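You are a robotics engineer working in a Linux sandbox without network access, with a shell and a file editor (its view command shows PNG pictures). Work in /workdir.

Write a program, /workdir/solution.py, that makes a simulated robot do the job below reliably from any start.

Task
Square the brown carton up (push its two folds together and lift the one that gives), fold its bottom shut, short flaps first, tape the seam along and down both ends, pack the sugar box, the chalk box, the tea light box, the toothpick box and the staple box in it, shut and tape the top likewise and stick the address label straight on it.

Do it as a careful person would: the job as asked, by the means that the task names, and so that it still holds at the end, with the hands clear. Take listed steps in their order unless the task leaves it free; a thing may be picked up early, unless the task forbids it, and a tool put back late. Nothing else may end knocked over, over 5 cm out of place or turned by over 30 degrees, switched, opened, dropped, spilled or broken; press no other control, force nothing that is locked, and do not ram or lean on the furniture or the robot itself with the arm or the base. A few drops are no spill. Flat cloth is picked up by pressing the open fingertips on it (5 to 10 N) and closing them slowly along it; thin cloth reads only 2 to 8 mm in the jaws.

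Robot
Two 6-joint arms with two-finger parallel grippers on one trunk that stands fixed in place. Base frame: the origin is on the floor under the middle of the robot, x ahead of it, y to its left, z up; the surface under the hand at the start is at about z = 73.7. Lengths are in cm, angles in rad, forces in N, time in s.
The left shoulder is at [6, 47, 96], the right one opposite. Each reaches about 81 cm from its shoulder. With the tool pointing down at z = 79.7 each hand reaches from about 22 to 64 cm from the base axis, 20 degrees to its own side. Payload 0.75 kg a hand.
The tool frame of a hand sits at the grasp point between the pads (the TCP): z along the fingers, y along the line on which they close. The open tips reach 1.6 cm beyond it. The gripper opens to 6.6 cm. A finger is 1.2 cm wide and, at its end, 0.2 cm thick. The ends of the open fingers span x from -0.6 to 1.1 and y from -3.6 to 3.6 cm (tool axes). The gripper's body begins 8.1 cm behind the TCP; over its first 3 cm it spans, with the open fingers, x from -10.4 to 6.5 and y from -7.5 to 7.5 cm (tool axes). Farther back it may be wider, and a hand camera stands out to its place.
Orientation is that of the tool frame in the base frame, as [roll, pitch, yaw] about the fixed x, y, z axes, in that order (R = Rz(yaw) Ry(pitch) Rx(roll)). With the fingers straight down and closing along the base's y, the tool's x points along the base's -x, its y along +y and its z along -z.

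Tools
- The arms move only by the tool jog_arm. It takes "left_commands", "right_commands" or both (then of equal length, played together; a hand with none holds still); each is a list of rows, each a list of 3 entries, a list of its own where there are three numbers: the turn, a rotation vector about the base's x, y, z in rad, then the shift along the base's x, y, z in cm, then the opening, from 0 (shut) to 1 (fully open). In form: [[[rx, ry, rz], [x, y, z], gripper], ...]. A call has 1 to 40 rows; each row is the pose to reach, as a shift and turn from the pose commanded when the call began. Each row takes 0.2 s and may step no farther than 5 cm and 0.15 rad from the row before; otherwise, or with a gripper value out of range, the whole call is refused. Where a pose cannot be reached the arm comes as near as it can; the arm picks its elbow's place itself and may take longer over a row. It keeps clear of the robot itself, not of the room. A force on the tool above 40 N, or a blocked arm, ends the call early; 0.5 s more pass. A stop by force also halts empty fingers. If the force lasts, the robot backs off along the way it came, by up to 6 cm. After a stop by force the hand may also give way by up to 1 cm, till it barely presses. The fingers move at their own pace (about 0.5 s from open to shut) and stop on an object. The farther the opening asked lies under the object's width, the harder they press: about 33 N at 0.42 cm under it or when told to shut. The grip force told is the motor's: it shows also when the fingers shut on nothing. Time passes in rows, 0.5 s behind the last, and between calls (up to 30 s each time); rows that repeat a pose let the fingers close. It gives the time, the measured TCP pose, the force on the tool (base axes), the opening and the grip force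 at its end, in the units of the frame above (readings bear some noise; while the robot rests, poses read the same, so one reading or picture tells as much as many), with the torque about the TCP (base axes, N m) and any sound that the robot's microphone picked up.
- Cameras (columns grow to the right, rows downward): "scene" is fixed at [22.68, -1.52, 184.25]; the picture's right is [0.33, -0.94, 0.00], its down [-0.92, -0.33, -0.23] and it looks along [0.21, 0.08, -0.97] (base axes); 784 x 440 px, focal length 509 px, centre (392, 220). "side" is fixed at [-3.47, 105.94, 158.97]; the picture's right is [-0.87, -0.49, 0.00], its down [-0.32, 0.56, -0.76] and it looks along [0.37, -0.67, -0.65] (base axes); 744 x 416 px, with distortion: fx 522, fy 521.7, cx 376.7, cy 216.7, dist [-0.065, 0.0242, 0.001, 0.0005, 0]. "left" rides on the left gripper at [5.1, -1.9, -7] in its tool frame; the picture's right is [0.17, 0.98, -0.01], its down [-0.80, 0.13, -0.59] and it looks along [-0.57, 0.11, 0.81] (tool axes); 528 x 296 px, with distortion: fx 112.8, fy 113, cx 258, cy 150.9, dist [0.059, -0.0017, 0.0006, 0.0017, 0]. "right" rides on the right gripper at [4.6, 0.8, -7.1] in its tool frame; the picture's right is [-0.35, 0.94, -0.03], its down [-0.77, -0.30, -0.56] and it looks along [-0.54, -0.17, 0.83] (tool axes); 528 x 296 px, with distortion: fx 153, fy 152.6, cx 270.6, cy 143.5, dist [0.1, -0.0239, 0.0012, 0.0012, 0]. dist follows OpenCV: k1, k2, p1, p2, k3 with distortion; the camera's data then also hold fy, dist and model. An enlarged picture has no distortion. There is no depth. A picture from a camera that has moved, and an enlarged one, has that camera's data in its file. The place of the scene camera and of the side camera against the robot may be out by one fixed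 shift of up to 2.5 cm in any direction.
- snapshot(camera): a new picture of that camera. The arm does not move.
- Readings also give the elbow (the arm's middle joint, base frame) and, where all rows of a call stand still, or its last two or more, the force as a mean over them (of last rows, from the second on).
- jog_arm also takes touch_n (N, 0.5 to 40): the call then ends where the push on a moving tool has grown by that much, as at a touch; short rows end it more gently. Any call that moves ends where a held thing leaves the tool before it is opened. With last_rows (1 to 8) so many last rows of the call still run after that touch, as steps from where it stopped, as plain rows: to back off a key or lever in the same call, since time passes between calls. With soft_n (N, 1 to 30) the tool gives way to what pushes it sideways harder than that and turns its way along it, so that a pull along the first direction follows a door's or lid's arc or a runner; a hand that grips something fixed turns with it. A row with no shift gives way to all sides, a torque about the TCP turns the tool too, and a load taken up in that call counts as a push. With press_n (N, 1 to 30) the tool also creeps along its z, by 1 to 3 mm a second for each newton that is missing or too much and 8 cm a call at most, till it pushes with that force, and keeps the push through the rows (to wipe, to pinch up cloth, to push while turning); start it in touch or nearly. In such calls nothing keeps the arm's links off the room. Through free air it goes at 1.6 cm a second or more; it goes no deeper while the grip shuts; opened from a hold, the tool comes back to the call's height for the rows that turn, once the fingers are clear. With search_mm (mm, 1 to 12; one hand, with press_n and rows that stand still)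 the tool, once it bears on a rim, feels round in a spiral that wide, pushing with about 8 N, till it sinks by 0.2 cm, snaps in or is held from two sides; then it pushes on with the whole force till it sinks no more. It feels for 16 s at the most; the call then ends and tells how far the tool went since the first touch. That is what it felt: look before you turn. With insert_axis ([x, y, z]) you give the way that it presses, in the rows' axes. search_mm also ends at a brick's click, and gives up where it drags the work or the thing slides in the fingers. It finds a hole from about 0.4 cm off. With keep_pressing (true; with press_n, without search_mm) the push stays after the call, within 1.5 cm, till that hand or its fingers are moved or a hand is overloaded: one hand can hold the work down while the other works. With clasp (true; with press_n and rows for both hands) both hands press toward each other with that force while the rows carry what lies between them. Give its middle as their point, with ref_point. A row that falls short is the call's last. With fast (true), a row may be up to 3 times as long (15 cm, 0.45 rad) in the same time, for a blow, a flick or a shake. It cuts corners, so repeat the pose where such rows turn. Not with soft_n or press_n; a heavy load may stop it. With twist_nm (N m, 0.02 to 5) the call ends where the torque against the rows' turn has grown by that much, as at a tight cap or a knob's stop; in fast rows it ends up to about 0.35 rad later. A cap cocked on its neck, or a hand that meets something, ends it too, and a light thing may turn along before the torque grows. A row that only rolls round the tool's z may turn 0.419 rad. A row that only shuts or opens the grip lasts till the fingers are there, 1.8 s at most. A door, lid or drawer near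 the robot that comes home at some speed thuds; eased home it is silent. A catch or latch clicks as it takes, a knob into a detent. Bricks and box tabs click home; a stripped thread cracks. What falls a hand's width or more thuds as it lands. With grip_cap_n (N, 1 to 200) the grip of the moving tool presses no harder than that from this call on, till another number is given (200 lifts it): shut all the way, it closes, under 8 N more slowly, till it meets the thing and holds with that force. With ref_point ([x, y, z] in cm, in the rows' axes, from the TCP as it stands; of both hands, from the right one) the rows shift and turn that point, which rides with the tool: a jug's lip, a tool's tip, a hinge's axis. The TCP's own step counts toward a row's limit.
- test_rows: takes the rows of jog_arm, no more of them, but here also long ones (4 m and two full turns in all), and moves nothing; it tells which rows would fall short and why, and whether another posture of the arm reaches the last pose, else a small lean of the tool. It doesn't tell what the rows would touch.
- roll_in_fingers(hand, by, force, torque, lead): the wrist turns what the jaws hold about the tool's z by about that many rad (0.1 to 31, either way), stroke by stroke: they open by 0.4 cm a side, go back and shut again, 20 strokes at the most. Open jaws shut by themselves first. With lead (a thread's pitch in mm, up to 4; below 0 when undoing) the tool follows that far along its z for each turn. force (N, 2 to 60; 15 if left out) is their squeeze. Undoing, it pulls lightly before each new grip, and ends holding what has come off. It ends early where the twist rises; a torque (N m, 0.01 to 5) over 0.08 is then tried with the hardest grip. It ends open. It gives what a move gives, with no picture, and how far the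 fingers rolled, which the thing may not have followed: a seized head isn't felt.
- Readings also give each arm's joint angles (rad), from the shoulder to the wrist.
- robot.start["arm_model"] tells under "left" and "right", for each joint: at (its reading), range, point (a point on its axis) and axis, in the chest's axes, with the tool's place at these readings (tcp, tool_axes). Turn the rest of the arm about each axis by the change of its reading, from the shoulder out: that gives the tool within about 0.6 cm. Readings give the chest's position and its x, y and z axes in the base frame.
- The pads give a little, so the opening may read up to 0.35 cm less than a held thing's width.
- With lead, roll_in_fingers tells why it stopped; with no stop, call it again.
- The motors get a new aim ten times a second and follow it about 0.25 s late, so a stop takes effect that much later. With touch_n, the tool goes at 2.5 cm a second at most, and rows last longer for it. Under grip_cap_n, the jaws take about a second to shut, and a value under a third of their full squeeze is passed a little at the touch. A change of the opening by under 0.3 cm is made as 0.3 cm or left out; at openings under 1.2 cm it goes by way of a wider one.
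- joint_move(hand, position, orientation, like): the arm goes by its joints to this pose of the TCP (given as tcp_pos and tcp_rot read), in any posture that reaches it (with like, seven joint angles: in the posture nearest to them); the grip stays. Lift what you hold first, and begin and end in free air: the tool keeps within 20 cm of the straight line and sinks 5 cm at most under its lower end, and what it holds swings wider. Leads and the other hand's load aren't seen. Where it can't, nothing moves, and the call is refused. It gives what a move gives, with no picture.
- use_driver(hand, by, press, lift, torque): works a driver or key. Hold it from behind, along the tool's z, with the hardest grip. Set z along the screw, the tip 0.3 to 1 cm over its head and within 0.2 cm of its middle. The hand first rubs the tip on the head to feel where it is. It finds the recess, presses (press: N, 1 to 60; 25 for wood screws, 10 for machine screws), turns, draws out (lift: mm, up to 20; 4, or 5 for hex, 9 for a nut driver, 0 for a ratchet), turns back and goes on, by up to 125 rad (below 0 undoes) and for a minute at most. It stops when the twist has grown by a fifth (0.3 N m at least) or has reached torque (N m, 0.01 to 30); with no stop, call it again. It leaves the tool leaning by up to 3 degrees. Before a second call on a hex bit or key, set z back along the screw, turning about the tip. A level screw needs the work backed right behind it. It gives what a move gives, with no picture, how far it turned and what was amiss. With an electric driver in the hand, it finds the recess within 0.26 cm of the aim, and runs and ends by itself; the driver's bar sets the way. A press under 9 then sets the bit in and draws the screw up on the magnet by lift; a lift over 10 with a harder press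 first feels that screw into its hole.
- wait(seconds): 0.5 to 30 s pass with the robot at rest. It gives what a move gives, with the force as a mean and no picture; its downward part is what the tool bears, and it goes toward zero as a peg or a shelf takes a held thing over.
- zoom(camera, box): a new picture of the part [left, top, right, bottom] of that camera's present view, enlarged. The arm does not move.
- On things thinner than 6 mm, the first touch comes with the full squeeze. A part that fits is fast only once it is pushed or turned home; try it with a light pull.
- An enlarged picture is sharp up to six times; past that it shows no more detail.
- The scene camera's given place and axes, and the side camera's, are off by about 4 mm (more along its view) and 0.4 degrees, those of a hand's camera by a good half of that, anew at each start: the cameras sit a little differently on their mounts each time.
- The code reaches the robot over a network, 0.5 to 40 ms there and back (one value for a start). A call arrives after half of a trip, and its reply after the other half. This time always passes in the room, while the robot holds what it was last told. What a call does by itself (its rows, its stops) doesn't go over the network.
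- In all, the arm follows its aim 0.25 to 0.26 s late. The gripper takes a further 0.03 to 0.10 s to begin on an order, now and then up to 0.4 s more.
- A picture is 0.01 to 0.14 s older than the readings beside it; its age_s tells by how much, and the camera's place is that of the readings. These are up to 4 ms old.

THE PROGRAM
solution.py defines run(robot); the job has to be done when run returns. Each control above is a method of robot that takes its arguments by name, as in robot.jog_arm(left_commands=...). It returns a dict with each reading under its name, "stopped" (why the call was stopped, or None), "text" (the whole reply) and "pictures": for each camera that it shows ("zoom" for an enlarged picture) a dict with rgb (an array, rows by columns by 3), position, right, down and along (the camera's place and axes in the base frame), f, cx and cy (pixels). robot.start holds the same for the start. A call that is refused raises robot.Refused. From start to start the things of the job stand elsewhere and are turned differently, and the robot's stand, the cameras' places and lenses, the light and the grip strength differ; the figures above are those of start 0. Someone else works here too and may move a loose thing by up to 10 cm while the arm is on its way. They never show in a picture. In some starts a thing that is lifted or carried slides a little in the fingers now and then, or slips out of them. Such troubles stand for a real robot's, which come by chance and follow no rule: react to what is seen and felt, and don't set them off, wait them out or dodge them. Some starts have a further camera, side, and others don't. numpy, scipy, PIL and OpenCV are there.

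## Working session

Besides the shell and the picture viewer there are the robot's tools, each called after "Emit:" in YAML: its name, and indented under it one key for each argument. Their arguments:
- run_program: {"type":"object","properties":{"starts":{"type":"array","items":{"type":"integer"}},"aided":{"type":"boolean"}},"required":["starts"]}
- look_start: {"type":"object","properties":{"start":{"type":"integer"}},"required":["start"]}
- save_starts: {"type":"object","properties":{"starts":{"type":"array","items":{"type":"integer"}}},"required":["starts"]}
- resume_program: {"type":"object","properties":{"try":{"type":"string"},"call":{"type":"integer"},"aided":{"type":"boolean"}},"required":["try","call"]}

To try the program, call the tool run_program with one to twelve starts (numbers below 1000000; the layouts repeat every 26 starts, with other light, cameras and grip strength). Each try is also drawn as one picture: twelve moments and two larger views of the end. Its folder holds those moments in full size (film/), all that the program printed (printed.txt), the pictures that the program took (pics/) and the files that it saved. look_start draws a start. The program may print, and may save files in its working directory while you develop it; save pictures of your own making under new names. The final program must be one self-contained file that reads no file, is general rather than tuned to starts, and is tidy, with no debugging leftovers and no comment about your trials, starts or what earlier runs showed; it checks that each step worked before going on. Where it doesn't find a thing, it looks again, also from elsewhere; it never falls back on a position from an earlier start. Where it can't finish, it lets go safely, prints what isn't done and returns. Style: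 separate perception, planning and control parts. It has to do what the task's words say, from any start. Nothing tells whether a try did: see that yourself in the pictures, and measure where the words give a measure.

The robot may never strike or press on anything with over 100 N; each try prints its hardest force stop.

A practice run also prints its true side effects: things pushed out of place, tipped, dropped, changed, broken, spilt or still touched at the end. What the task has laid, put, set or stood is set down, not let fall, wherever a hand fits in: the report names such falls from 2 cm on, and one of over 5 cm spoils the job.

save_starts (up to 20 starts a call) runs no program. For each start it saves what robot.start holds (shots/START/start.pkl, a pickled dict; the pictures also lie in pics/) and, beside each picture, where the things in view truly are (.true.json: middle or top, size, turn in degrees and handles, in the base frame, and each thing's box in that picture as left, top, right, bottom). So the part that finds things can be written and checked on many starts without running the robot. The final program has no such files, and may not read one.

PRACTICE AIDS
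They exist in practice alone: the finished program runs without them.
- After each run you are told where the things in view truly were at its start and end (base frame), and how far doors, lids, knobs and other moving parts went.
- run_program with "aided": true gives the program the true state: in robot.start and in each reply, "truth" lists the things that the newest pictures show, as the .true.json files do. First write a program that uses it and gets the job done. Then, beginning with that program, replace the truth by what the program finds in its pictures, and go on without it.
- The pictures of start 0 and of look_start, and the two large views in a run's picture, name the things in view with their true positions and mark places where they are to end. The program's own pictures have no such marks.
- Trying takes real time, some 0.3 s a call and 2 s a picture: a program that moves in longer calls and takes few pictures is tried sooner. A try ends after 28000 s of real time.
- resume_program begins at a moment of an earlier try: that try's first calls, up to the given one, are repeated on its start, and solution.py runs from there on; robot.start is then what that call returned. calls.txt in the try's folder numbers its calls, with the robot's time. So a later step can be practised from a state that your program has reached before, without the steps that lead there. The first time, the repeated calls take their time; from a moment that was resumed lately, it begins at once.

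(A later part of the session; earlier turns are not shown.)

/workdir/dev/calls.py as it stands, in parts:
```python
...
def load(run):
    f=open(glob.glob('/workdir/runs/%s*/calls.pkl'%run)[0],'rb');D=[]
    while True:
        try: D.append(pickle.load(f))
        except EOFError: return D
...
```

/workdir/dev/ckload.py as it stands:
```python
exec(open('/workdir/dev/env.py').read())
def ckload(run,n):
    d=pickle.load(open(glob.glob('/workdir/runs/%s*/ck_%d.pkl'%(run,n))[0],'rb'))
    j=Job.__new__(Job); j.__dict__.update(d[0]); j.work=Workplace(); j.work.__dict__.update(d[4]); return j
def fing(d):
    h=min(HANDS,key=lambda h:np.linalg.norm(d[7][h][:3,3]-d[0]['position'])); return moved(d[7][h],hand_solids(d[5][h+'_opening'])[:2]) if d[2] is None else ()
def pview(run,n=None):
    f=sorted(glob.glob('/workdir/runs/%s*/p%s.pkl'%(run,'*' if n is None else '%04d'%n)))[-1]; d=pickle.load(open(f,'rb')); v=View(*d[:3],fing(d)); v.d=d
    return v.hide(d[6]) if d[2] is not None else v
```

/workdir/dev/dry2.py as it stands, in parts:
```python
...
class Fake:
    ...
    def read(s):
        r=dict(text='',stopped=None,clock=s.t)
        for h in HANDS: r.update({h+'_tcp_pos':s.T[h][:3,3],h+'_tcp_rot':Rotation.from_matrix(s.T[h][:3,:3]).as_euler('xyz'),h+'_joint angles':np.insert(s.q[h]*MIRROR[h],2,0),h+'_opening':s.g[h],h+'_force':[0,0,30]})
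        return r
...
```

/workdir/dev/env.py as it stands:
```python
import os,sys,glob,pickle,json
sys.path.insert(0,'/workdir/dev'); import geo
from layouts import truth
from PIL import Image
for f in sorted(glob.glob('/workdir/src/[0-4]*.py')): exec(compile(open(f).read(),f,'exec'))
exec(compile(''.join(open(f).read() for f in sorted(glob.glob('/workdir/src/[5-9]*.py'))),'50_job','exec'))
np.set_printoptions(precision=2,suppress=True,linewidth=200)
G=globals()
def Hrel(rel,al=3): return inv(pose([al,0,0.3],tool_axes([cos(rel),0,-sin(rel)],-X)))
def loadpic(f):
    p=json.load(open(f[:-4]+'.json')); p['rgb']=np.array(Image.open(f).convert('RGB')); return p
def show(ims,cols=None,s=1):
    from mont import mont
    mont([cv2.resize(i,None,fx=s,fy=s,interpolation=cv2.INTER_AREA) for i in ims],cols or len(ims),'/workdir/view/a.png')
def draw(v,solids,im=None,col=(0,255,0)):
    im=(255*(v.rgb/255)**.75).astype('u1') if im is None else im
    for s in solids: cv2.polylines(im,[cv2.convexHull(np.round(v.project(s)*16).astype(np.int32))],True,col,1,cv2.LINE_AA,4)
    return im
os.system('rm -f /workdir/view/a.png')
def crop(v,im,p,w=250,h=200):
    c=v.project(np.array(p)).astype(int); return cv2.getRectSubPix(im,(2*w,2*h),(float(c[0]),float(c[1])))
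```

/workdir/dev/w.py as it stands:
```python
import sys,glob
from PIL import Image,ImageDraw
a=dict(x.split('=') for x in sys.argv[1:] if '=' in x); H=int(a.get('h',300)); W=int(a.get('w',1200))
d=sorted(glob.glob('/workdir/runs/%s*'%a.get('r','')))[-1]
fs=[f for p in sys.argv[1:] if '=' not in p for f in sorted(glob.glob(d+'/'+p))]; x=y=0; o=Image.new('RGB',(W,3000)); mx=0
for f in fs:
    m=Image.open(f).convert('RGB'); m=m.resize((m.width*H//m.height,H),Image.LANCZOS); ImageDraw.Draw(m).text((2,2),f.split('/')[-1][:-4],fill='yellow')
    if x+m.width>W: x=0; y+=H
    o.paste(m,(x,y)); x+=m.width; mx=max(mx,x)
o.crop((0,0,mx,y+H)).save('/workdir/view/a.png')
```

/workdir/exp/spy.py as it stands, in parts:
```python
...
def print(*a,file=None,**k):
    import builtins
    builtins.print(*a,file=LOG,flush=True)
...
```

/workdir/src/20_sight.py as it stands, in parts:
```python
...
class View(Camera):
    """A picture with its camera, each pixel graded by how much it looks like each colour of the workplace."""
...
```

View /workdir/view/a.png

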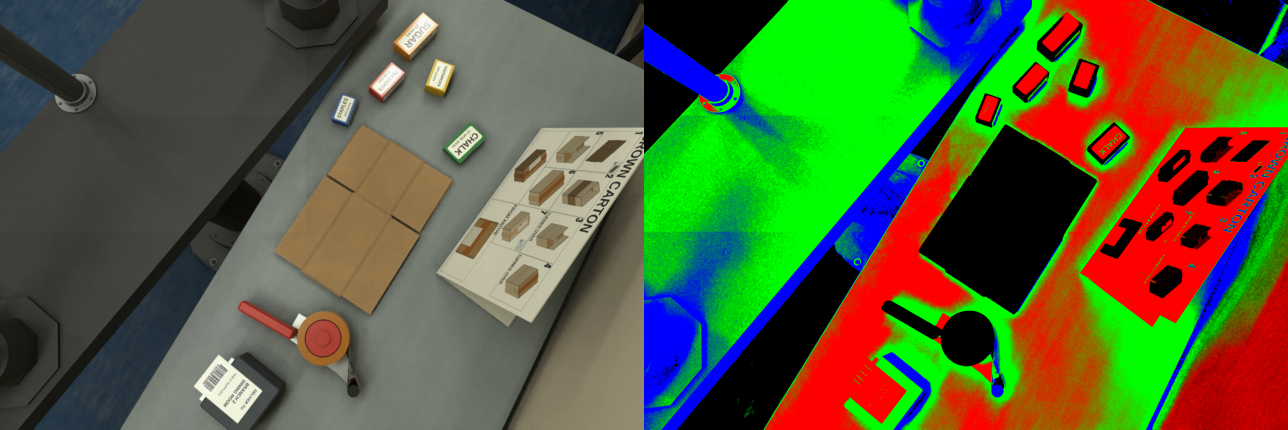

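```bash
cd /workdir && ls runs | cut -d_ -f1 | uniq -c | tr '\n' ' '; cat > /tmp/a.py <<'E'
exec(open('/workdir/dev/ckload.py').read())
for run in sorted(glob.glob('/workdir/runs/152_*'))+sorted(glob.glob('/workdir/runs/149_*'))+sorted(glob.glob('/workdir/runs/148_*')):
    out=[]
    for f in sorted(glob.glob(run+'/p*.pkl')):
        d=pickle.load(open(f,'rb'))
        if d[2] is None or d[0]['rgb'].shape[1]<1100: continue
        v=View(d[0],d[1]); out.append('%s:%.2f'%(f[-8:-4].lstrip('0'),(v.grey/d[2]).mean()))
    print(run[-4:],' '.join(out))
E
python3 /tmp/a.py
```

```text
      1 003       1 004       1 005       1 006       1 007       1 008       1 009       1 010       1 011       1 012       1 013       2 014       2 015       1 016       1 017       1 018       1 019       1 020       1 021       1 022       1 023       1 024       1 025       1 026       1 027       1 028       1 029       1 030       1 031       1 032       1 033       1 034       1 035       1 036       1 037       1 038       1 039       1 040       1 041       1 042       1 043       1 044       1 045       1 046       1 047       1 048       1 049       1 050       1 051       1 052       1 053       1 054       1 055       1 056       1 057       1 058       1 059       1 060       1 061       1 062       1 063       1 064       1 065       1 066       1 067       1 068       1 069       1 070       1 071       1 072       3 073       3 074       2 075       2 076       2 077       1 078       1 079       1 080       1 081       1 082       1 083       1 084       1 085       1 086       1 087       1 088       1 089       1 090       1 091       1 092       1 093       1 094       1 095       1 096       1 097       1 098       1 099       1 100       1 101       1 102       1 103       1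 104       1 105       4 106       1 107       5 108       5 109       1 110       1 111       1 112       6 113       6 114       1 115       5 116       5 117       1 118       1 119       1 120       1 121       1 122       6 123       8 124       8 125       1 126       1 127       6 128       1 129       8 130       1 131       8 132      10 138       6 139      10 140      10 141       1 142      10 143       1 144       4 145       1 146       1 147      12 148      12 149       1 150       1 151      12 152 1051 11:1.04 76:1.04 204:1.02 339:1.02 376:1.03 384:1.03 406:1.03 441:1.03 449:1.03 476:1.03 484:1.03 513:1.04 521:1.04 550:1.04 610:1.06 710:1.06 766:1.06 783:1.05 791:1.05
1052 7:1.03 65:1.03 82:1.03 183:1.02 308:1.01 339:1.02 343:1.02 374:1.02 378:1.02 397:1.02 401:1.02 426:1.03 430:1.03 454:1.03 519:1.04
1053 9:1.03 69:1.03 100:1.03 208:1.01 338:1.01 369:1.01 375:1.01 396:1.01 429:1.02 435:1.02 462:1.02 468:1.02 495:1.03 501:1.03 529:1.03 587:1.04 689:1.05 743:1.05 761:1.04 767:1.04
1054 9:0.98 69:0.98 197:0.97 327:0.97 361:0.98 367:0.98 403:0.98 409:0.98 431:0.98 457:0.98 463:0.98 491:0.99 497:0.99 524:0.99 582:1.00 683:1.00 739:1.00 756:1.00 762:1.00
1055 9:1.40 15:1.40 30:1.40
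1056 12:1.03 74:1.03 197:1.01 334:1.01 371:1.01 380:1.01 413:1.02 422:1.02 446:1.02 455:1.02 471:1.01 480:1.01 519:1.02 528:1.02 553:1.02 581:1.02 590:1.03 613:1.02 646:1.03 709:1.04 813:1.04 871:1.04 895:1.04 904:1.04
1057 
1058 7:1.00 65:1.01 108:1.01 210:1.00 338:1.00 370:1.01 374:1.01 406:1.01 410:1.01 434:1.01 438:1.01 449:1.01 453:1.01 479:1.02 483:1.02 510:1.02 566:1.03 661:1.03 722:1.03 726:1.03 744:1.02 748:1.02
1059 7:1.05 64:1.05 92:1.06 206:1.03 335:1.03 349:1.03 353:1.03 383:1.03 387:1.03 417:1.03 421:1.03 444:1.03 448:1.03 472:1.04 476:1.04 502:1.04 577:1.06 677:1.06 730:1.06 734:1.06 752:1.06 769:1.06 773:1.06
1060 7:1.06 65:1.06 190:1.05 318:1.05 348:1.05 352:1.05 380:1.05 384:1.05 406:1.05 410:1.05 433:1.06 437:1.06 461:1.06 517:1.08 616:1.08 669:1.08 673:1.08 692:1.07 696:1.07
1061 7:1.05 11:1.05 73:1.05 77:1.05 107:1.05 114:1.05 121:1.05 128:1.05 135:1.05 142:1.05 149:1.05 156:1.05 163:1.05 170:1.05 177:1.05 184:1.05 191:1.05 198:1.05 205:1.05 212:1.05 219:1.05 226:1.05 233:1.05 240:1.05 247:1.05 254:1.05 261:1.05 268:1.05 275:1.05 282:1.05 289:1.05 296:1.05 303:1.05 310:1.05 317:1.05 324:1.05 331:1.05 338:1.05 345:1.05 352:1.05 359:1.05 366:1.05 373:1.05 380:1.05 387:1.05 394:1.05 401:1.05 408:1.05 415:1.05 422:1.05 429:1.05 436:1.05 443:1.05 450:1.05 457:1.05 464:1.05 473:1.05 480:1.05 487:1.05
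1062 9:1.02 69:1.02 85:1.02 192:1.00 324:1.00 358:1.00 364:1.00 385:1.00 421:1.00 427:1.00 452:1.01 458:1.01 479:1.01 499:1.01 525:1.01 531:1.01 555:1.01 613:1.02 713:1.03 771:1.03 788:1.02 794:1.02
1033 7:1.04 65:1.04 93:1.05 205:1.02 334:1.02 351:1.02 355:1.02 385:1.02 389:1.02 420:1.02 424:1.02 447:1.03 451:1.03 476:1.03 480:1.03 504:1.03 570:1.05 669:1.05 723:1.05 727:1.05 745:1.05 763:1.05 767:1.05
1034 7:1.03 65:1.03 95:1.03 136:1.03 262:1.02 313:1.03 340:1.03 354:1.02
1041 9:1.02 69:1.02 100:1.02 215:1.01 347:1.01 388:1.01 394:1.01 429:1.01 435:1.01 464:1.02 470:1.02 490:1.02 518:1.02 524:1.02 554:1.02 622:1.04 722:1.04 776:1.04 782:1.04 804:1.03 810:1.03
1042 7:1.03 65:1.03 81:1.03 109:1.03 208:1.02 339:1.02 370:1.02 374:1.02 405:1.02 409:1.02 437:1.03 441:1.03 455:1.03 459:1.03 470:1.03 474:1.03 485:1.03 489:1.03 515:1.03 519:1.03 543:1.03 598:1.05 692:1.05 745:1.05 758:1.04 762:1.04
1043 12:1.03 77:1.03 109:1.03 221:1.01 359:1.00 395:1.00 404:1.00 442:1.01 451:1.01 478:1.01 487:1.01 516:1.02 525:1.02 554:1.02 614:1.03 637:1.03 738:1.03 799:1.03 819:1.04 842:1.04 851:1.04
1044 7:1.02 66:1.02 198:1.01 329:1.00 363:1.01 367:1.01 396:1.01 400:1.01 418:1.01 441:1.01 445:1.01 466:1.01 491:1.02 495:1.02 522:1.02 577:1.03 673:1.03 726:1.03 739:1.03 743:1.03
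1045 7:1.08 66:1.08 189:1.07 319:1.06 349:1.06 353:1.07 384:1.07 388:1.07 422:1.07 426:1.07 450:1.08 454:1.07 472:1.08 496:1.08 551:1.09 649:1.09 701:1.09 715:1.09 719:1.09
1046 7:1.03 65:1.02 193:1.01 322:1.01 354:1.01 358:1.01 389:1.01 393:1.01 419:1.02 423:1.02 450:1.02 454:1.02 477:1.03 532:1.05 630:1.05 683:1.05 700:1.05 716:1.05 732:1.05
1047 7:1.04 66:1.04 89:1.04 119:1.05 219:1.02 347:1.02 376:1.02 380:1.02 407:1.02 411:1.02 429:1.02 453:1.03 457:1.03 481:1.03 485:1.03 510:1.03 565:1.05 666:1.05 721:1.05 725:1.05
1048 7:1.04 67:1.03 181:1.02 311:1.02 324:1.02 330:1.02 341:1.02 347:1.02 382:1.02 388:1.02 424:1.02 430:1.02 456:1.03 462:1.03 482:1.03 510:1.03 516:1.03 544:1.03 599:1.04 698:1.05 754:1.05 772:1.04 778:1.04
1049 9:1.03 68:1.03 108:1.04 209:1.02 338:1.02 372:1.02 378:1.02 411:1.03 417:1.02 439:1.02 467:1.03 473:1.03 501:1.03 507:1.03 536:1.03 593:1.05 693:1.04 748:1.04 765:1.04 771:1.04
1050 7:1.04 64:1.04 203:1.03 332:1.02 343:1.03 347:1.02 358:1.02 362:1.02 398:1.03 402:1.03 432:1.03 436:1.03 460:1.03 464:1.04 489:1.04 493:1.04 504:1.04 508:1.04 537:1.04 603:1.05 707:1.05 760:1.05 764:1.05 783:1.05 787:1.05
1029 7:1.04 64:1.04 192:1.03 320:1.03 338:1.03 374:1.04 378:1.04 412:1.04 416:1.04 441:1.04 445:1.04 473:1.04 477:1.04 504:1.04 562:1.06 662:1.06 714:1.06 732:1.06 736:1.06
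1030 7:1.05 66:1.04 183:1.03 313:1.03 342:1.03 346:1.03 376:1.03 380:1.03 391:1.03 395:1.03 418:1.04 422:1.04 440:1.04 463:1.04 467:1.04 491:1.04 546:1.06 646:1.06 699:1.06 712:1.05 716:1.05
1031 7:1.02 65:1.02 172:1.00 298:1.00 330:1.01 334:1.01 364:1.01 368:1.01 386:1.01 410:1.02 414:1.02 439:1.02 443:1.02 457:1.02 479:1.02 545:1.04 642:1.04 696:1.04 710:1.04 714:1.04
1032 9:1.01 68:1.01 110:1.02 214:1.01 351:1.01 393:1.02 399:1.02 431:1.02 437:1.02 459:1.02 484:1.02 490:1.02 503:1.02 509:1.02 541:1.03 547:1.03 579:1.03 650:1.04 755:1.04 821:1.04 827:1.04 849:1.03 855:1.03
1033 7:1.04 65:1.04 93:1.05 194:1.02 327:1.02 341:1.02 345:1.02 375:1.02 379:1.02 404:1.02 433:1.02 444:1.02 470:1.02
1034 7:1.03 65:1.03 190:1.03
1035 7:1.01 63:1.01 98:1.02 123:1.04 245:1.01 375:1.00 408:1.00 412:1.00 444:1.00 448:1.00 472:1.01 476:1.01 499:1.01 524:1.01 528:1.01 548:1.02 614:1.03 711:1.03 763:1.03 776:1.03 780:1.03
1036 9:1.01 69:1.01 85:1.01 199:0.99 326:0.99 360:1.00 366:1.00 386:1.00 422:1.00 428:1.00 454:1.00 460:1.00 482:1.00 510:1.01 516:1.00 543:1.01 600:1.02 700:1.02 754:1.02 772:1.02 778:1.02
1037 9:1.03 70:1.03 119:1.03 223:1.00 354:1.00 389:1.01 395:1.01 427:1.01 433:1.01 463:1.01 469:1.01 493:1.01 499:1.01 528:1.02 585:1.03 685:1.03 739:1.03 756:1.03 762:1.03
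1038 7:1.03 66:1.03 192:1.02 323:1.02 357:1.02 361:1.02 393:1.03 397:1.03 422:1.03 426:1.03 451:1.04 455:1.03 482:1.04 562:1.05 651:1.05 750:1.05 803:1.05 817:1.05 821:1.05
1039 7:1.03 66:1.02 106:1.03 210:1.01 339:1.01 369:1.01 373:1.01 405:1.01 409:1.01 432:1.02 436:1.02 449:1.02 472:1.02 476:1.02 502:1.02 557:1.03 653:1.04 705:1.04 720:1.03 735:1.03 739:1.03
1040 7:1.08 65:1.08 190:1.06 321:1.06 353:1.07 357:1.07 370:1.07 390:1.06 421:1.07 425:1.07 449:1.08 453:1.08 479:1.08 483:1.08 506:1.08 559:1.09 657:1.10 709:1.10 713:1.10 735:1.09 739:1.09
```

```bash
cd /workdir && cat src/51_job_carton.py src/58_job_run.py; sort runs/152_start1061/printed.txt | uniq -c
```

```text
    # Squaring the carton up

    def set_gun_aside(self):
        """Slides the tape gun away from the carton's fold and the bench or, where its way isn't free, lays it elsewhere."""
        work, room = self.work, [apply(self.flat, block(1.5, (-24, -17), (0, 10)))]
        if not self.slide_gun(spot for spot in gun_spots(work, work.gun, room)
                              if not crowds_bench(work, spot, 0.8) and fold_starts(self.flat, spot, 1.3)):
            self.move_gun(room + bench_room(work))

    def make_room(self):
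        """Moves boxes and tape gun out of the way of the hands that will open the carton."""
        work = self.work
        for _ in range(14):
            room = needed_room(self.flat)
            crowding = [name for name, T in work.boxes.items() if distance(lattice([apply(T, box_corners(name))]), room) < 0]
            if crowding:
                self.set_box_aside(min(crowding, key=lambda name: np.linalg.norm(work.boxes[name][:3, 3] - SHOULDER["left"])),
                                   room)
                continue
            if fold_starts(self.flat, work.gun) and not crowds_bench(work, work.gun):
                return
            self.set_gun_aside()
            self.survey()
        raise Halt("the things round the carton could not be moved aside")

    def fold_tip(self, hand):
        return apply(self.arms.pose(hand), FOLD_FINGER[hand])

    def touch_folds(self, heights):
        """Sets a fingertip of each hand against its fold, at a height over the table. Returns the hands' poses."""
        arms = self.arms
        for _ in range(3):
            self.persist(self.make_room, self.survey, CARRYING_TRIES)
            starts = fold_starts(self.flat, self.work.gun)
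            beside = both(lambda hand: off_fold(hand, self.flat, starts[hand]))
            arms.gap.update(FOLD_GAP)
            self.travel(**both(lambda hand: [raised(beside[hand], 7), starts[hand], on_fold(hand, self.flat, starts[hand], 90)]))
            if self.flat_unmoved():
                break
        arms.move(**both(lambda hand: raised(beside[hand], 0.6)), speed=8, hold=1)
        table = {}
        for _ in range(8):
            if len(table) < 2:
                arms.move(**{hand: raised(arms.aim[hand], -0.35) for hand in HANDS if hand not in table})
                table = {hand: self.fold_tip(hand)[2] for hand in HANDS if arms.force(hand)[2] > 7} | table
        check(len(table) == 2, "the fingertips did not find the table")
        for _ in range(18):
            low = both(lambda hand: table[hand] + heights[hand] - self.fold_tip(hand)[2])
            steps = {hand: np.sign(by) * np.clip(abs(by), 0.12, 0.3) for hand, by in low.items() if not -0.14 < by < 0.1}
            if steps:
                arms.move(**{hand: raised(arms.aim[hand], step) for hand, step in steps.items()}, speed=2)
        arms.drag = both(lambda _: np.zeros(6))
        arms.move(**both(lambda hand: starts[hand] @ inv(beside[hand]) @ arms.aim[hand]), speed=2)
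        return both(lambda hand: at(self.fold_tip(hand), starts[hand][:3, :3], FOLD_FINGER[hand]))

    def push_folds(self, starts, steps):
        """Pushes the folds together; each step is an angle of the carton and a force. Returns how far apart they are."""
        left, right = (apply(starts[hand], FOLD_FINGER[hand]) * [1, 1, 0] for hand in HANDS)
        along, across, strongest = self.flat[:3, 0], unit(left - right), strongest_push(left, right)
        for angle, force in steps:
            self.arms.move(**both(lambda hand: on_fold(hand, self.flat, starts[hand], angle)), speed=3.5,
                           push=both(lambda hand: -SIDE[hand] * min(force, strongest) * rot(along, -0.41 * angle) @ across))
        return np.linalg.norm(self.fold_tip("left") - self.fold_tip("right"))

    def open_carton(self, heights):
        """Pushes the folds together, touched at these heights over the table, and lifts the right one till the walls stand square."""
        starts = self.touch_folds(dict(zip(HANDS, heights)))
        width = self.push_folds(starts, [(2, 5)])
        check(width > 35.3, "a fingertip went over its fold")
        narrower = width - self.push_folds(starts, [(5, 20), (12, 18), (22, 14), (30, 6)])
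        if not 0.5 < narrower < 2.4:
            self.push_folds(starts, [(5, 4)])
            raise Halt("the fold did not give")
        self.push_folds(starts, [(40, 5), (55, 4), (72, 4), (90, 3)])
        self.flat = pose(centring(self.flat)) @ self.flat

    def overbend(self):
        """Leans the opened carton over so far that it springs back square."""
        arms, flat, across = self.arms, self.flat, self.flat[:3, 1]
        arms.go("right", push=3 * across - 8 * Z)
        arms.bear("right", 10)
        top = on_upper_wall(flat)
        arms.go("left", [backed(arms.aim["left"], 6), pose(14 * across + 2.5 * Z) @ top, raised(top, 2.5), raised(top, 0.3)],
                push=0 * Z)
        check(arms.bear("left", 11), "the carton did not open")
        arms.move(right=backed(arms.aim["right"], 6), push={"right": 0 * Z, "left": 2 * across - 4 * Z}, speed=6)
        leaning = [pose(fold_arc(flat, angle) - fold_arc(flat, 90)) @ arms.aim["left"] for angle in range(89, 135, 9)]
        arms.go("left", leaning, push=-4 * Z, speed=5)
        arms.call("wait", seconds=8)
        arms.go("left", leaning[::-1] + [raised(leaning[0], 3)], push=0 * Z, speed=6)
        self.see_tube(flat @ pose(8.5 * Y))

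    # Turning and moving the carton

    def grip_flaps(self, paths):
        """Goes along the paths, shuts the fingers and checks that each hand has a flap."""
        self.arms.move(**paths, speed=7)
        self.arms.move(gap=dict.fromkeys(paths, 0), hold=4, grip_cap_n=200)
        check(all(0.08 < self.arms.opening(hand) < 0.9 for hand in paths), "a flap was missed")

    def upend(self):
        """Takes the lying carton by the two short flaps that face the robot and stands it up."""
        arms, middle, approach, turning = self.arms, self.work.bench("upending"), {}, {}
        for hand in HANDS:
            approach[hand], turning[hand] = upending(hand, self.tube, middle, self.foot)
        arms.gap.update(both(lambda _: 6.0))
        self.travel(**both(lambda hand: approach[hand] + turning[hand]))
        self.grip_flaps(approach)
        arms.move(**turning, speed=7)
        self.expect_carton(lying(middle, self.foot, 90), OPEN)

    def turn_to_bench(self):
        """Lifts the upright carton by its short flaps and turns it to where both hands can work on it."""
        arms, upright, bench = self.arms, raised(self.carton, 0.5), self.bench
        holds = both(lambda hand: flap_grip(hand, -15, 5, 1))
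        if apart(arms.aim["left"], upright) > 25:
            arms.gap.update(both(lambda _: 6.0))
            self.travel(**both(lambda hand: [raised(upright @ holds[hand], 6), bench @ holds[hand]]))
        for hand in HANDS:  # one at a time, since the carton may stand out over the table's edge
            arms.go(hand, gap=max(3.5, arms.gap[hand]), hold=3)
            self.grip_flaps({hand: upright @ holds[hand]})
        arms.move(**both(lambda hand: [raised(blend(upright, raised(bench, 0.5), share), up) @ holds[hand]
                                       for share, up in ((0, 1.5), (0.33, 1.5), (0.66, 1.5), (1, 1.5), (1, 0.2))]), speed=8)
        arms.move(gap=both(lambda _: 3), hold=3)
        arms.move(**both(lambda hand: raised(bench @ holds[hand], 4.5)), speed=6)
        self.expect_carton(bench, OPEN)
        self.park()
        self.see_carton(OPEN)

    def stand_up(self, purpose):
        self.bench = self.work.bench(purpose, self.foot)
        self.persist(self.upend, lambda: self.see_tube(self.tube, self.foot > LID + 1))
        self.persist(self.turn_to_bench, lambda: self.see_carton(OPEN))

    def lay_down(self):
        """Lifts the carton between the fingertips, off its middle, so that it swings over, and lays it on a long wall."""
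        arms, ground, goal = self.arms, raised(self.carton, -self.foot), pose([42, 0, self.work.table])

        def pivots(*steps):
            return both(lambda hand: [pivoting(hand, blend(ground, goal, share), x, z, out, pitch[hand])
                                      for share, x, z, out in steps])

        def clasp(share):
            return both(lambda hand: -3.5 * SIDE[hand] * blend(ground, goal, share)[:3, 1])

        pitch = both(lambda hand: pivoting_pitch(hand, ground))
        arms.gap.update(both(lambda _: 0.0))
        self.travel(**pivots((0, -5, 22, 3), (0, -5, 11, 0), (1, 0, 13, 0)))
        self.see_carton(SHUT)
        ground = raised(self.carton, -self.foot)
        arms.move(**pivots((0, -5, 22, 3), (0, -5, 11, 2.5)))
        arms.settle(*HANDS)
        arms.move(**pivots((0, -5, 11, -0.4)), push=clasp(0), speed=3, hold=1)
        arms.move(**pivots((0, -4, 14, -0.4), (0, -2, 17, -0.4), (0, -2, 19, -0.4)), speed=4, hold=3)
        for share in (0.5, 1):
            arms.move(**pivots(*((s, 2 * s - 2, 19, -0.4) for s in (share - 0.25, share))), push=clasp(share), speed=6)
        arms.move(**pivots((1, 0, 12.9, -0.4)), speed=4, hold=1)
        arms.move(**pivots((1, 0, 12.9, 3)), push=both(lambda _: 0 * Z), speed=4)
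        arms.move(**pivots((1, 0, 22, 4)))
        self.see_tube(goal @ pose(1.65 * X), False)
        self.foot = LID + BOARD / 2

    def slide_carton(self, goal, flaps):
        """Takes the carton between the fingertips and slides it to a place."""
        arms = self.arms
        paths = both(lambda hand: sliding(self.work, hand, self.carton, goal))
        arms.gap.update(both(lambda _: 0.0))
        self.travel(**paths)
        arms.move(**both(lambda hand: paths[hand][1]))
        for steps in ((2,), (3, 4, 5, 6), (7, 8, 9, 10)):
            along = blend(self.carton, goal, (np.mean(steps) - 2) / 8)[:3, 1]
            arms.move(**both(lambda hand: [paths[hand][step] for step in steps]),
                      push=both(lambda hand: -4.5 * SIDE[hand] * along), speed=4)
        arms.move(**both(lambda hand: paths[hand][-2]), push=both(lambda _: 0 * Z), speed=4)
        arms.move(**both(lambda hand: paths[hand][-1]))
        self.expect_carton(goal, flaps)
        self.park()
        self.see_carton(flaps)

    def centre_carton(self, flaps):
        """Slides the carton back to the bench if it has strayed. Returns its pose."""
        if travel_time(self.carton, self.bench, 1.8, 4.5) > 1:
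            self.slide_carton(self.bench, flaps)
        return self.carton

    def push_carton(self, goal):
        """Pushes the carton by its end wall, with the gun going along over it."""
        arms, shift = self.arms, goal @ inv(self.carton)
        arms.gap["left"] = FULL_OPENING
        self.travel(left=[self.carton @ wall_push(3, 12), self.carton @ wall_push(0), goal @ wall_push(0), lid_hold(goal, 0)])
        arms.go("left", [self.carton @ wall_push(1.5), self.carton @ wall_push(0)], speed=8)
        arms.move(**both(lambda hand: shift @ arms.aim[hand]), push={"left": -2 * goal[:3, 1]}, speed=4)
        arms.go("left", goal @ wall_push(1.5), push=0 * Z)
        arms.go("left", goal @ wall_push(3, 12), gap=0)
        self.carton = goal
        self.see_carton(SHUT)

    # Folding the flaps

    def fold_short_flap(self, hand, other):
        """Folds a hand's short flap well past shut, so that it stays mostly down, while the other hand backs the far end wall."""
        arms, carton = self.arms, self.carton
        backing, inward = sliding(self.work, other, carton, carton, (3.2, 2))[:3], -SIDE[hand] * carton[:3, 1]

        def pushing(*angles, up=0.0):
            return [raised(carton @ short_flap_push(hand, angle), up) for angle in angles]

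        self.travel(**{hand: pushing(-20, 135, up=4.5), other: backing})
        arms.move(**{hand: pushing(-20, -20), other: backing[1:]}, speed=8)
        for angles, force in (((-5, 10), 5), ((25, 40), 5), ((60, 80, 100), 1)):
            arms.move(**{hand: pushing(*angles)}, push={hand: force * inward - 3 * sin(angles[-1]) * Z, other: -force * inward},
                      speed=8)
        arms.move(**{hand: pushing(120, 135)}, push={hand: -1.5 * inward - 3 * Z, other: 0 * Z}, speed=8)
        check(arms.overshoot(hand)[2] < 1.2, "a short flap did not go down")
        arms.call("wait", seconds=12)
        arms.go(hand, pushing(120, 90, 60), push=0 * Z, speed=8)
        arms.move(**{hand: pushing(40, up=2) + pushing(20, up=5), other: backing[1::-1]}, speed=8)

    def fold_short_flaps(self, splay):
        self.centre_carton((0, -8, -splay, -8))
        self.arms.gap.update(both(lambda _: 0.0))
        for hand, other, flaps in (("right", "left", (0, -8, -splay, 70)), ("left", "right", (0, 70, -splay, 70))):
            self.fold_short_flap(hand, other)
            self.park()
            check(self.see_carton(flaps)[2 - SIDE[hand]] > 35, "a short flap did not stay down")

    def fold_far_flap(self, far, span):
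        """Takes the far long flap and folds it nearly shut. Till it covers the short flaps, the right hand holds them down."""
        arms, rest = self.arms, self.far_flap
        arms.gap.update(left=5.0, right=FULL_OPENING)
        self.travel(left=[far(rest, 8, 4), far(rest), far(45), far(80)])
        arms.go("left", far(rest, 4.5, 2.5 * cos(2 * rest)))
        self.grip_flaps({"left": far(rest)})
        if not rest:
            self.travel(right=[span(12), span(0)])
            arms.go("right", [span(8), span(0)], speed=6)
            arms.go("left", [far(15), far(30), far(45)], speed=5)
            self.far_flap = 36
            arms.move([far(45), far(68)], [span(4), span(10)], speed=6)
        arms.go("left", [far(68), far(80)], speed=6)

    def fold_long_flaps(self, splay):
        """Folds the far long flap over the short ones, then the near one over all three."""
        arms, carton = self.arms, self.centre_carton((self.far_flap, 80, -splay, 80))

        def far(*how):
            return carton @ far_flap_grip(12 if splay else 0, *how)

        def near(angle, up=0.0):
            return raised(carton @ near_flap_push(angle), up)

        self.fold_far_flap(far, lambda up: carton @ spanning(-3.8 if splay else -0.8, up))
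        self.expect_carton(carton, (80, 90, -splay, 90))
        self.travel(right=[near(-18 - splay, 5), near(0), near(90)])
        arms.go("right", near(-18 - splay))
        for angles in ((-splay, -splay / 2), (0, 20), (40, 55), (68, 80)):
            level = 6 * cos(angles[-1]) * carton[:3, 0]
            arms.move(right=[near(angle) for angle in angles], push={"right": level - 6 * sin(angles[-1]) * Z, "left": -level},
                      speed=5)
        check(np.linalg.norm(arms.overshoot("right")[:2]) < 2.5, "the near flap did not go down")
        arms.move(gap={"left": 1.5}, push={"right": -9 * Z, "left": 0 * Z}, hold=2)
        arms.go("left", far(78, 4.5), speed=5)
        arms.go("right", [near(85), near(90, -0.4)], speed=3, push=-18 * Z)
        arms.go("left", pose(8 * Z + 4 * carton[:3, 0]) @ far(40, 10))
        arms.call("wait", seconds=12)
        arms.go("right", [near(90, 3), near(90, 9)], speed=5, push=0 * Z)
        self.expect_carton(carton, FOLDED)
        self.park()
        check(min(self.see_carton(FOLDED)[::2]) > 25 and flaps_showing(self.sight.look(self.work.carton), self.carton) > 0.5,
              "a long flap did not stay down")

    def fold_flaps(self, splay):
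        self.far_flap = 0
        self.persist(lambda: self.fold_short_flaps(splay), lambda: self.see_carton((0, 40, -splay, 40)))
        self.persist(lambda: self.fold_long_flaps(splay), lambda: self.see_carton((self.far_flap, 80, -splay / 2, 80)))

    def splay_near_flap(self):
        """Bends the near long flap outward, so that the left hand's camera bracket finds room over it."""
        arms, carton, lean = self.arms, self.carton, splaying_lean(self.carton)

        def on_flap(*how):
            return carton @ splaying(lean, *how)

        arms.gap.update(left=5.0, right=0.0)
        self.travel(left=[carton @ steadying(6), carton @ steadying()])
        self.grip_flaps({"left": carton @ steadying()})
        self.travel(right=[on_flap(32, 7), on_flap(-95)])
        arms.go("right", on_flap(32), speed=8)
        for angles in ((0, -20, -40), (-60, -80, -98)):
            outward = -5 * cos(angles[-1]) * carton[:3, 0]
            arms.move(right=[on_flap(angle) for angle in angles], speed=5,
                      push={"right": outward + 5 * sin(angles[-1]) * Z, "left": -outward / 2 - 6 * Z})
        arms.call("wait", seconds=12)
        arms.go("right", [on_flap(-70), on_flap(-40), on_flap(-40, 8)], push=0 * Z, speed=6)
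        arms.go("left", gap=4, push=0 * Z, hold=2)
        arms.go("left", carton @ steadying(6), speed=8)
        self.park()
        check(self.see_carton((0, 0, -SPLAY, 0))[2] < -40, "the near flap did not stay open")

    # The steps of the job, in their order

    def calibrate(self):
        """Learns where the hands truly are, and where the scene camera is, from views of the flat carton."""
        arms = self.arms
        self.survey()
        for hand in HANDS:
            found = first((found for found in map(self.measure_arm, [hand] * 3) if found),
                          f"the {hand} arm could not be measured")
            arms.zero[hand], arms.base[hand], arms.mount[hand] = found
            arms.aim[hand] = arms.pose(hand)
        middle = pose(np.mean([SHOULDER[hand] - apply(arms.base[hand], SHOULDER[hand]) for hand in HANDS], axis=0))
        self.sight.correction, self.work.table = middle, self.work.table + middle[2, 3]
        for hand in HANDS:
            arms.base[hand], arms.aim[hand] = middle @ arms.base[hand], middle @ arms.aim[hand]
        self.survey()
        self.gun_home = self.work.gun

    def square_up(self):
        def attempt():
            self.open_carton(next(heights))
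            self.overbend()

        heights = cycle(((0.24, 0.8), (0.38, 0.9), (0.3, 0.68)))
        self.persist(attempt, self.survey, 8)

    def shut_bottom(self):
        self.stand_up("folding the bottom")
        self.fold_flaps(0)

    def tape_bottom(self):
        self.tape(lambda: bench_room(self.work))

    def fill(self):
        self.persist(self.lay_down, lambda: self.see_carton(SHUT))
        self.stand_up("packing")
        self.persist(self.splay_near_flap, lambda: self.see_carton((0, 0, -SPLAY / 2, 0)))
        self.centre_carton((0, 0, -SPLAY, 0))
        self.pack()

    def shut_top(self):
        self.see_carton((0, 0, -SPLAY, 0))
        self.bench = self.work.bench("folding the top", self.foot)
        self.fold_flaps(SPLAY)

    def tape_top(self):
        goal = self.work.bench("labelling", self.foot)
        self.tape(lambda: label_room(self.work, self.carton, goal))
        self.persist(lambda: self.slide_carton(goal, SHUT), lambda: self.see_carton(SHUT))

    def stick_label(self):
        hold = level = seen = None
        for _ in range(5):
            if hold is None:
                level = self.persist(self.peel_label)
            elif (seen := self.lay_label(hold)) is not None:
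                break
            hold = self.show_label(level)
        check(seen is not None, "the label did not stay on the carton")
        check(abs(wrap(heading(seen[:3, 0]) - heading(self.carton[:3, 1]))) < 5, "the label does not lie straight")

    def return_gun(self):
        """Brings the gun back to where it was at the start, unless it lies there."""
        for _ in range(5):
            if travel_time(self.locate_gun() @ GUN_MIDDLE, self.gun_home @ GUN_MIDDLE, 2.5, 12) < 1:
                return
            self.persist(lambda: self.slide_gun([self.gun_home]) or self.free_gun() or self.move_gun(), self.locate_gun)
        raise Halt("the tape gun is not back in its place")

    def tidy_up(self):
        if distance(apply(self.gun_home, lattice(GUN_BLOCKS, 2.5)), self.work.carton) < 4:
            aside = pose(6 * Y) @ self.carton
            self.persist(lambda: self.slide_carton(aside, SHUT), lambda: self.see_carton(SHUT))
        self.return_gun()


STEPS = {"find the things": Job.calibrate, "square the carton up": Job.square_up, "fold the bottom shut": Job.shut_bottom,
         "tape the bottom": Job.tape_bottom, "pack the boxes": Job.fill, "fold the top shut": Job.shut_top,
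         "tape the top": Job.tape_top, "stick the label on": Job.stick_label, "put the tape gun back": Job.tidy_up}


def run(robot):
    job, undone = Job(robot), list(STEPS)
    try:
        while undone:
            STEPS[undone[0]](job)
            undone.pop(0)
        print("The carton is packed, taped and labelled.")
    except Halt as failure:
        job.let_go()
        if job.gun_home is not None:
            with suppress(Halt):
                job.return_gun()
                undone.pop()
        print(f"Stopped: {failure}. Not done: {', '.join(undone) or 'nothing'}.")
```

```bash
cd /workdir && grep -v '^#' runs/152_start1061/log.txt | cut -c1-200 | uniq -c | head -20; grep '^#' runs/152_start1061/log.txt | sed -n '28,45p' | cut -c1-200; python3 dev/w.py r=152_start1061 h=500 'p0107*' 2>&1 | tail -1; cat > /tmp/a.py <<'E'
exec(open('/workdir/dev/ckload.py').read())
v=pview('152_start1061',107)
show([v.rgb.astype('u1')],1,0.6)
E
python3 /tmp/a.py
```

```text
      1 CK calibrate 83 t=162
      1 MOVED#96 toothpick box [32.6 -6.5 74.8] [31.2 -8.6 74.8]
      1 MOVED#97 toothpick box [31.2 -8.6 74.8] [ 28.9 -11.9  74.8]
      1 Trying again: the toothpick box cannot be gripped where it lies now.
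     54 Trying again: the toothpick box is out of reach.
      1 FAIL [('steps', 2821), ('square_up', 2568), ('persist', 1714), ('attempt', 2564), ('open_carton', 1966), ('touch_folds', 1932), ('persist', 1714)] <run_path>.Halt: the toothpick box is out of reach
#51 | lw2
#53 r [ 46.4 -25.9  87.9] e [ 0.  -0.1  0.2] F [ 7  2 -1] o 6.6 | lw2
#54 | lw2
#56 r [ 32.  -33.1  91.2] e [-0. -0. -0.] F [ 4  0 -1] o 6.6 | 
#57 | 
#59 r [ 46.3 -38.8  91.8] e [-0.1 -0.   0.1] F [-4  2  1] o 6.6 | 
#60 | 
#62 r [ 45.7 -13.   87.8] e [-0.3  0.4  0. ] F [-8 -7 -1] o 6.6 | lw2
#63 | lw2
#65 r [ 26.3 -19.5  90.8] e [-0.   0.  -0.1] F [ 0  4 -1] o 6.6 | lw2
#66 | lw2
#68 r [  9.9 -76.  106.1] e [-0.1  0.   0.1] F [ 0 -1 -3] o 6.6 | 
#78 l [ 37.4  45.  102.2] e [-0.3 -0.  -0.2] F [-1  0  1] o 6.6 |  C[ 49.1 -12.5  73.3] -111 0
#80 l [ 10.2  76.  105.9] e [ 0.2 -0.  -0.1] F [-1  0 -3] o 6.6 |  C[ 49.1 -12.5  73.3] -111 0
#81 l [ 37.5  15.1 102.4] e [-0.3  0.1  0. ] F [-4  4 -2] o 6.6 | lw2 C[ 49.1 -12.5  73.3] -111 0
#83 l [ 10.1  76.  105.9] e [ 0.1 -0.  -0.1] F [1 4 3] o 6.6 | 
#84 l [48.7 11.5 80.9] e [-0.4 -0.2  0.1] F [-8  5  1] o 6.6 | lw2
#85 l [49.2 11.6 80.7] e [ 0.1 -0.1  0. ] F [-7  6  0] o 6.6 | lw2
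PIL.UnidentifiedImageError: cannot identify image file '/workdir/runs/152_start1061/p0107.pkl'
```

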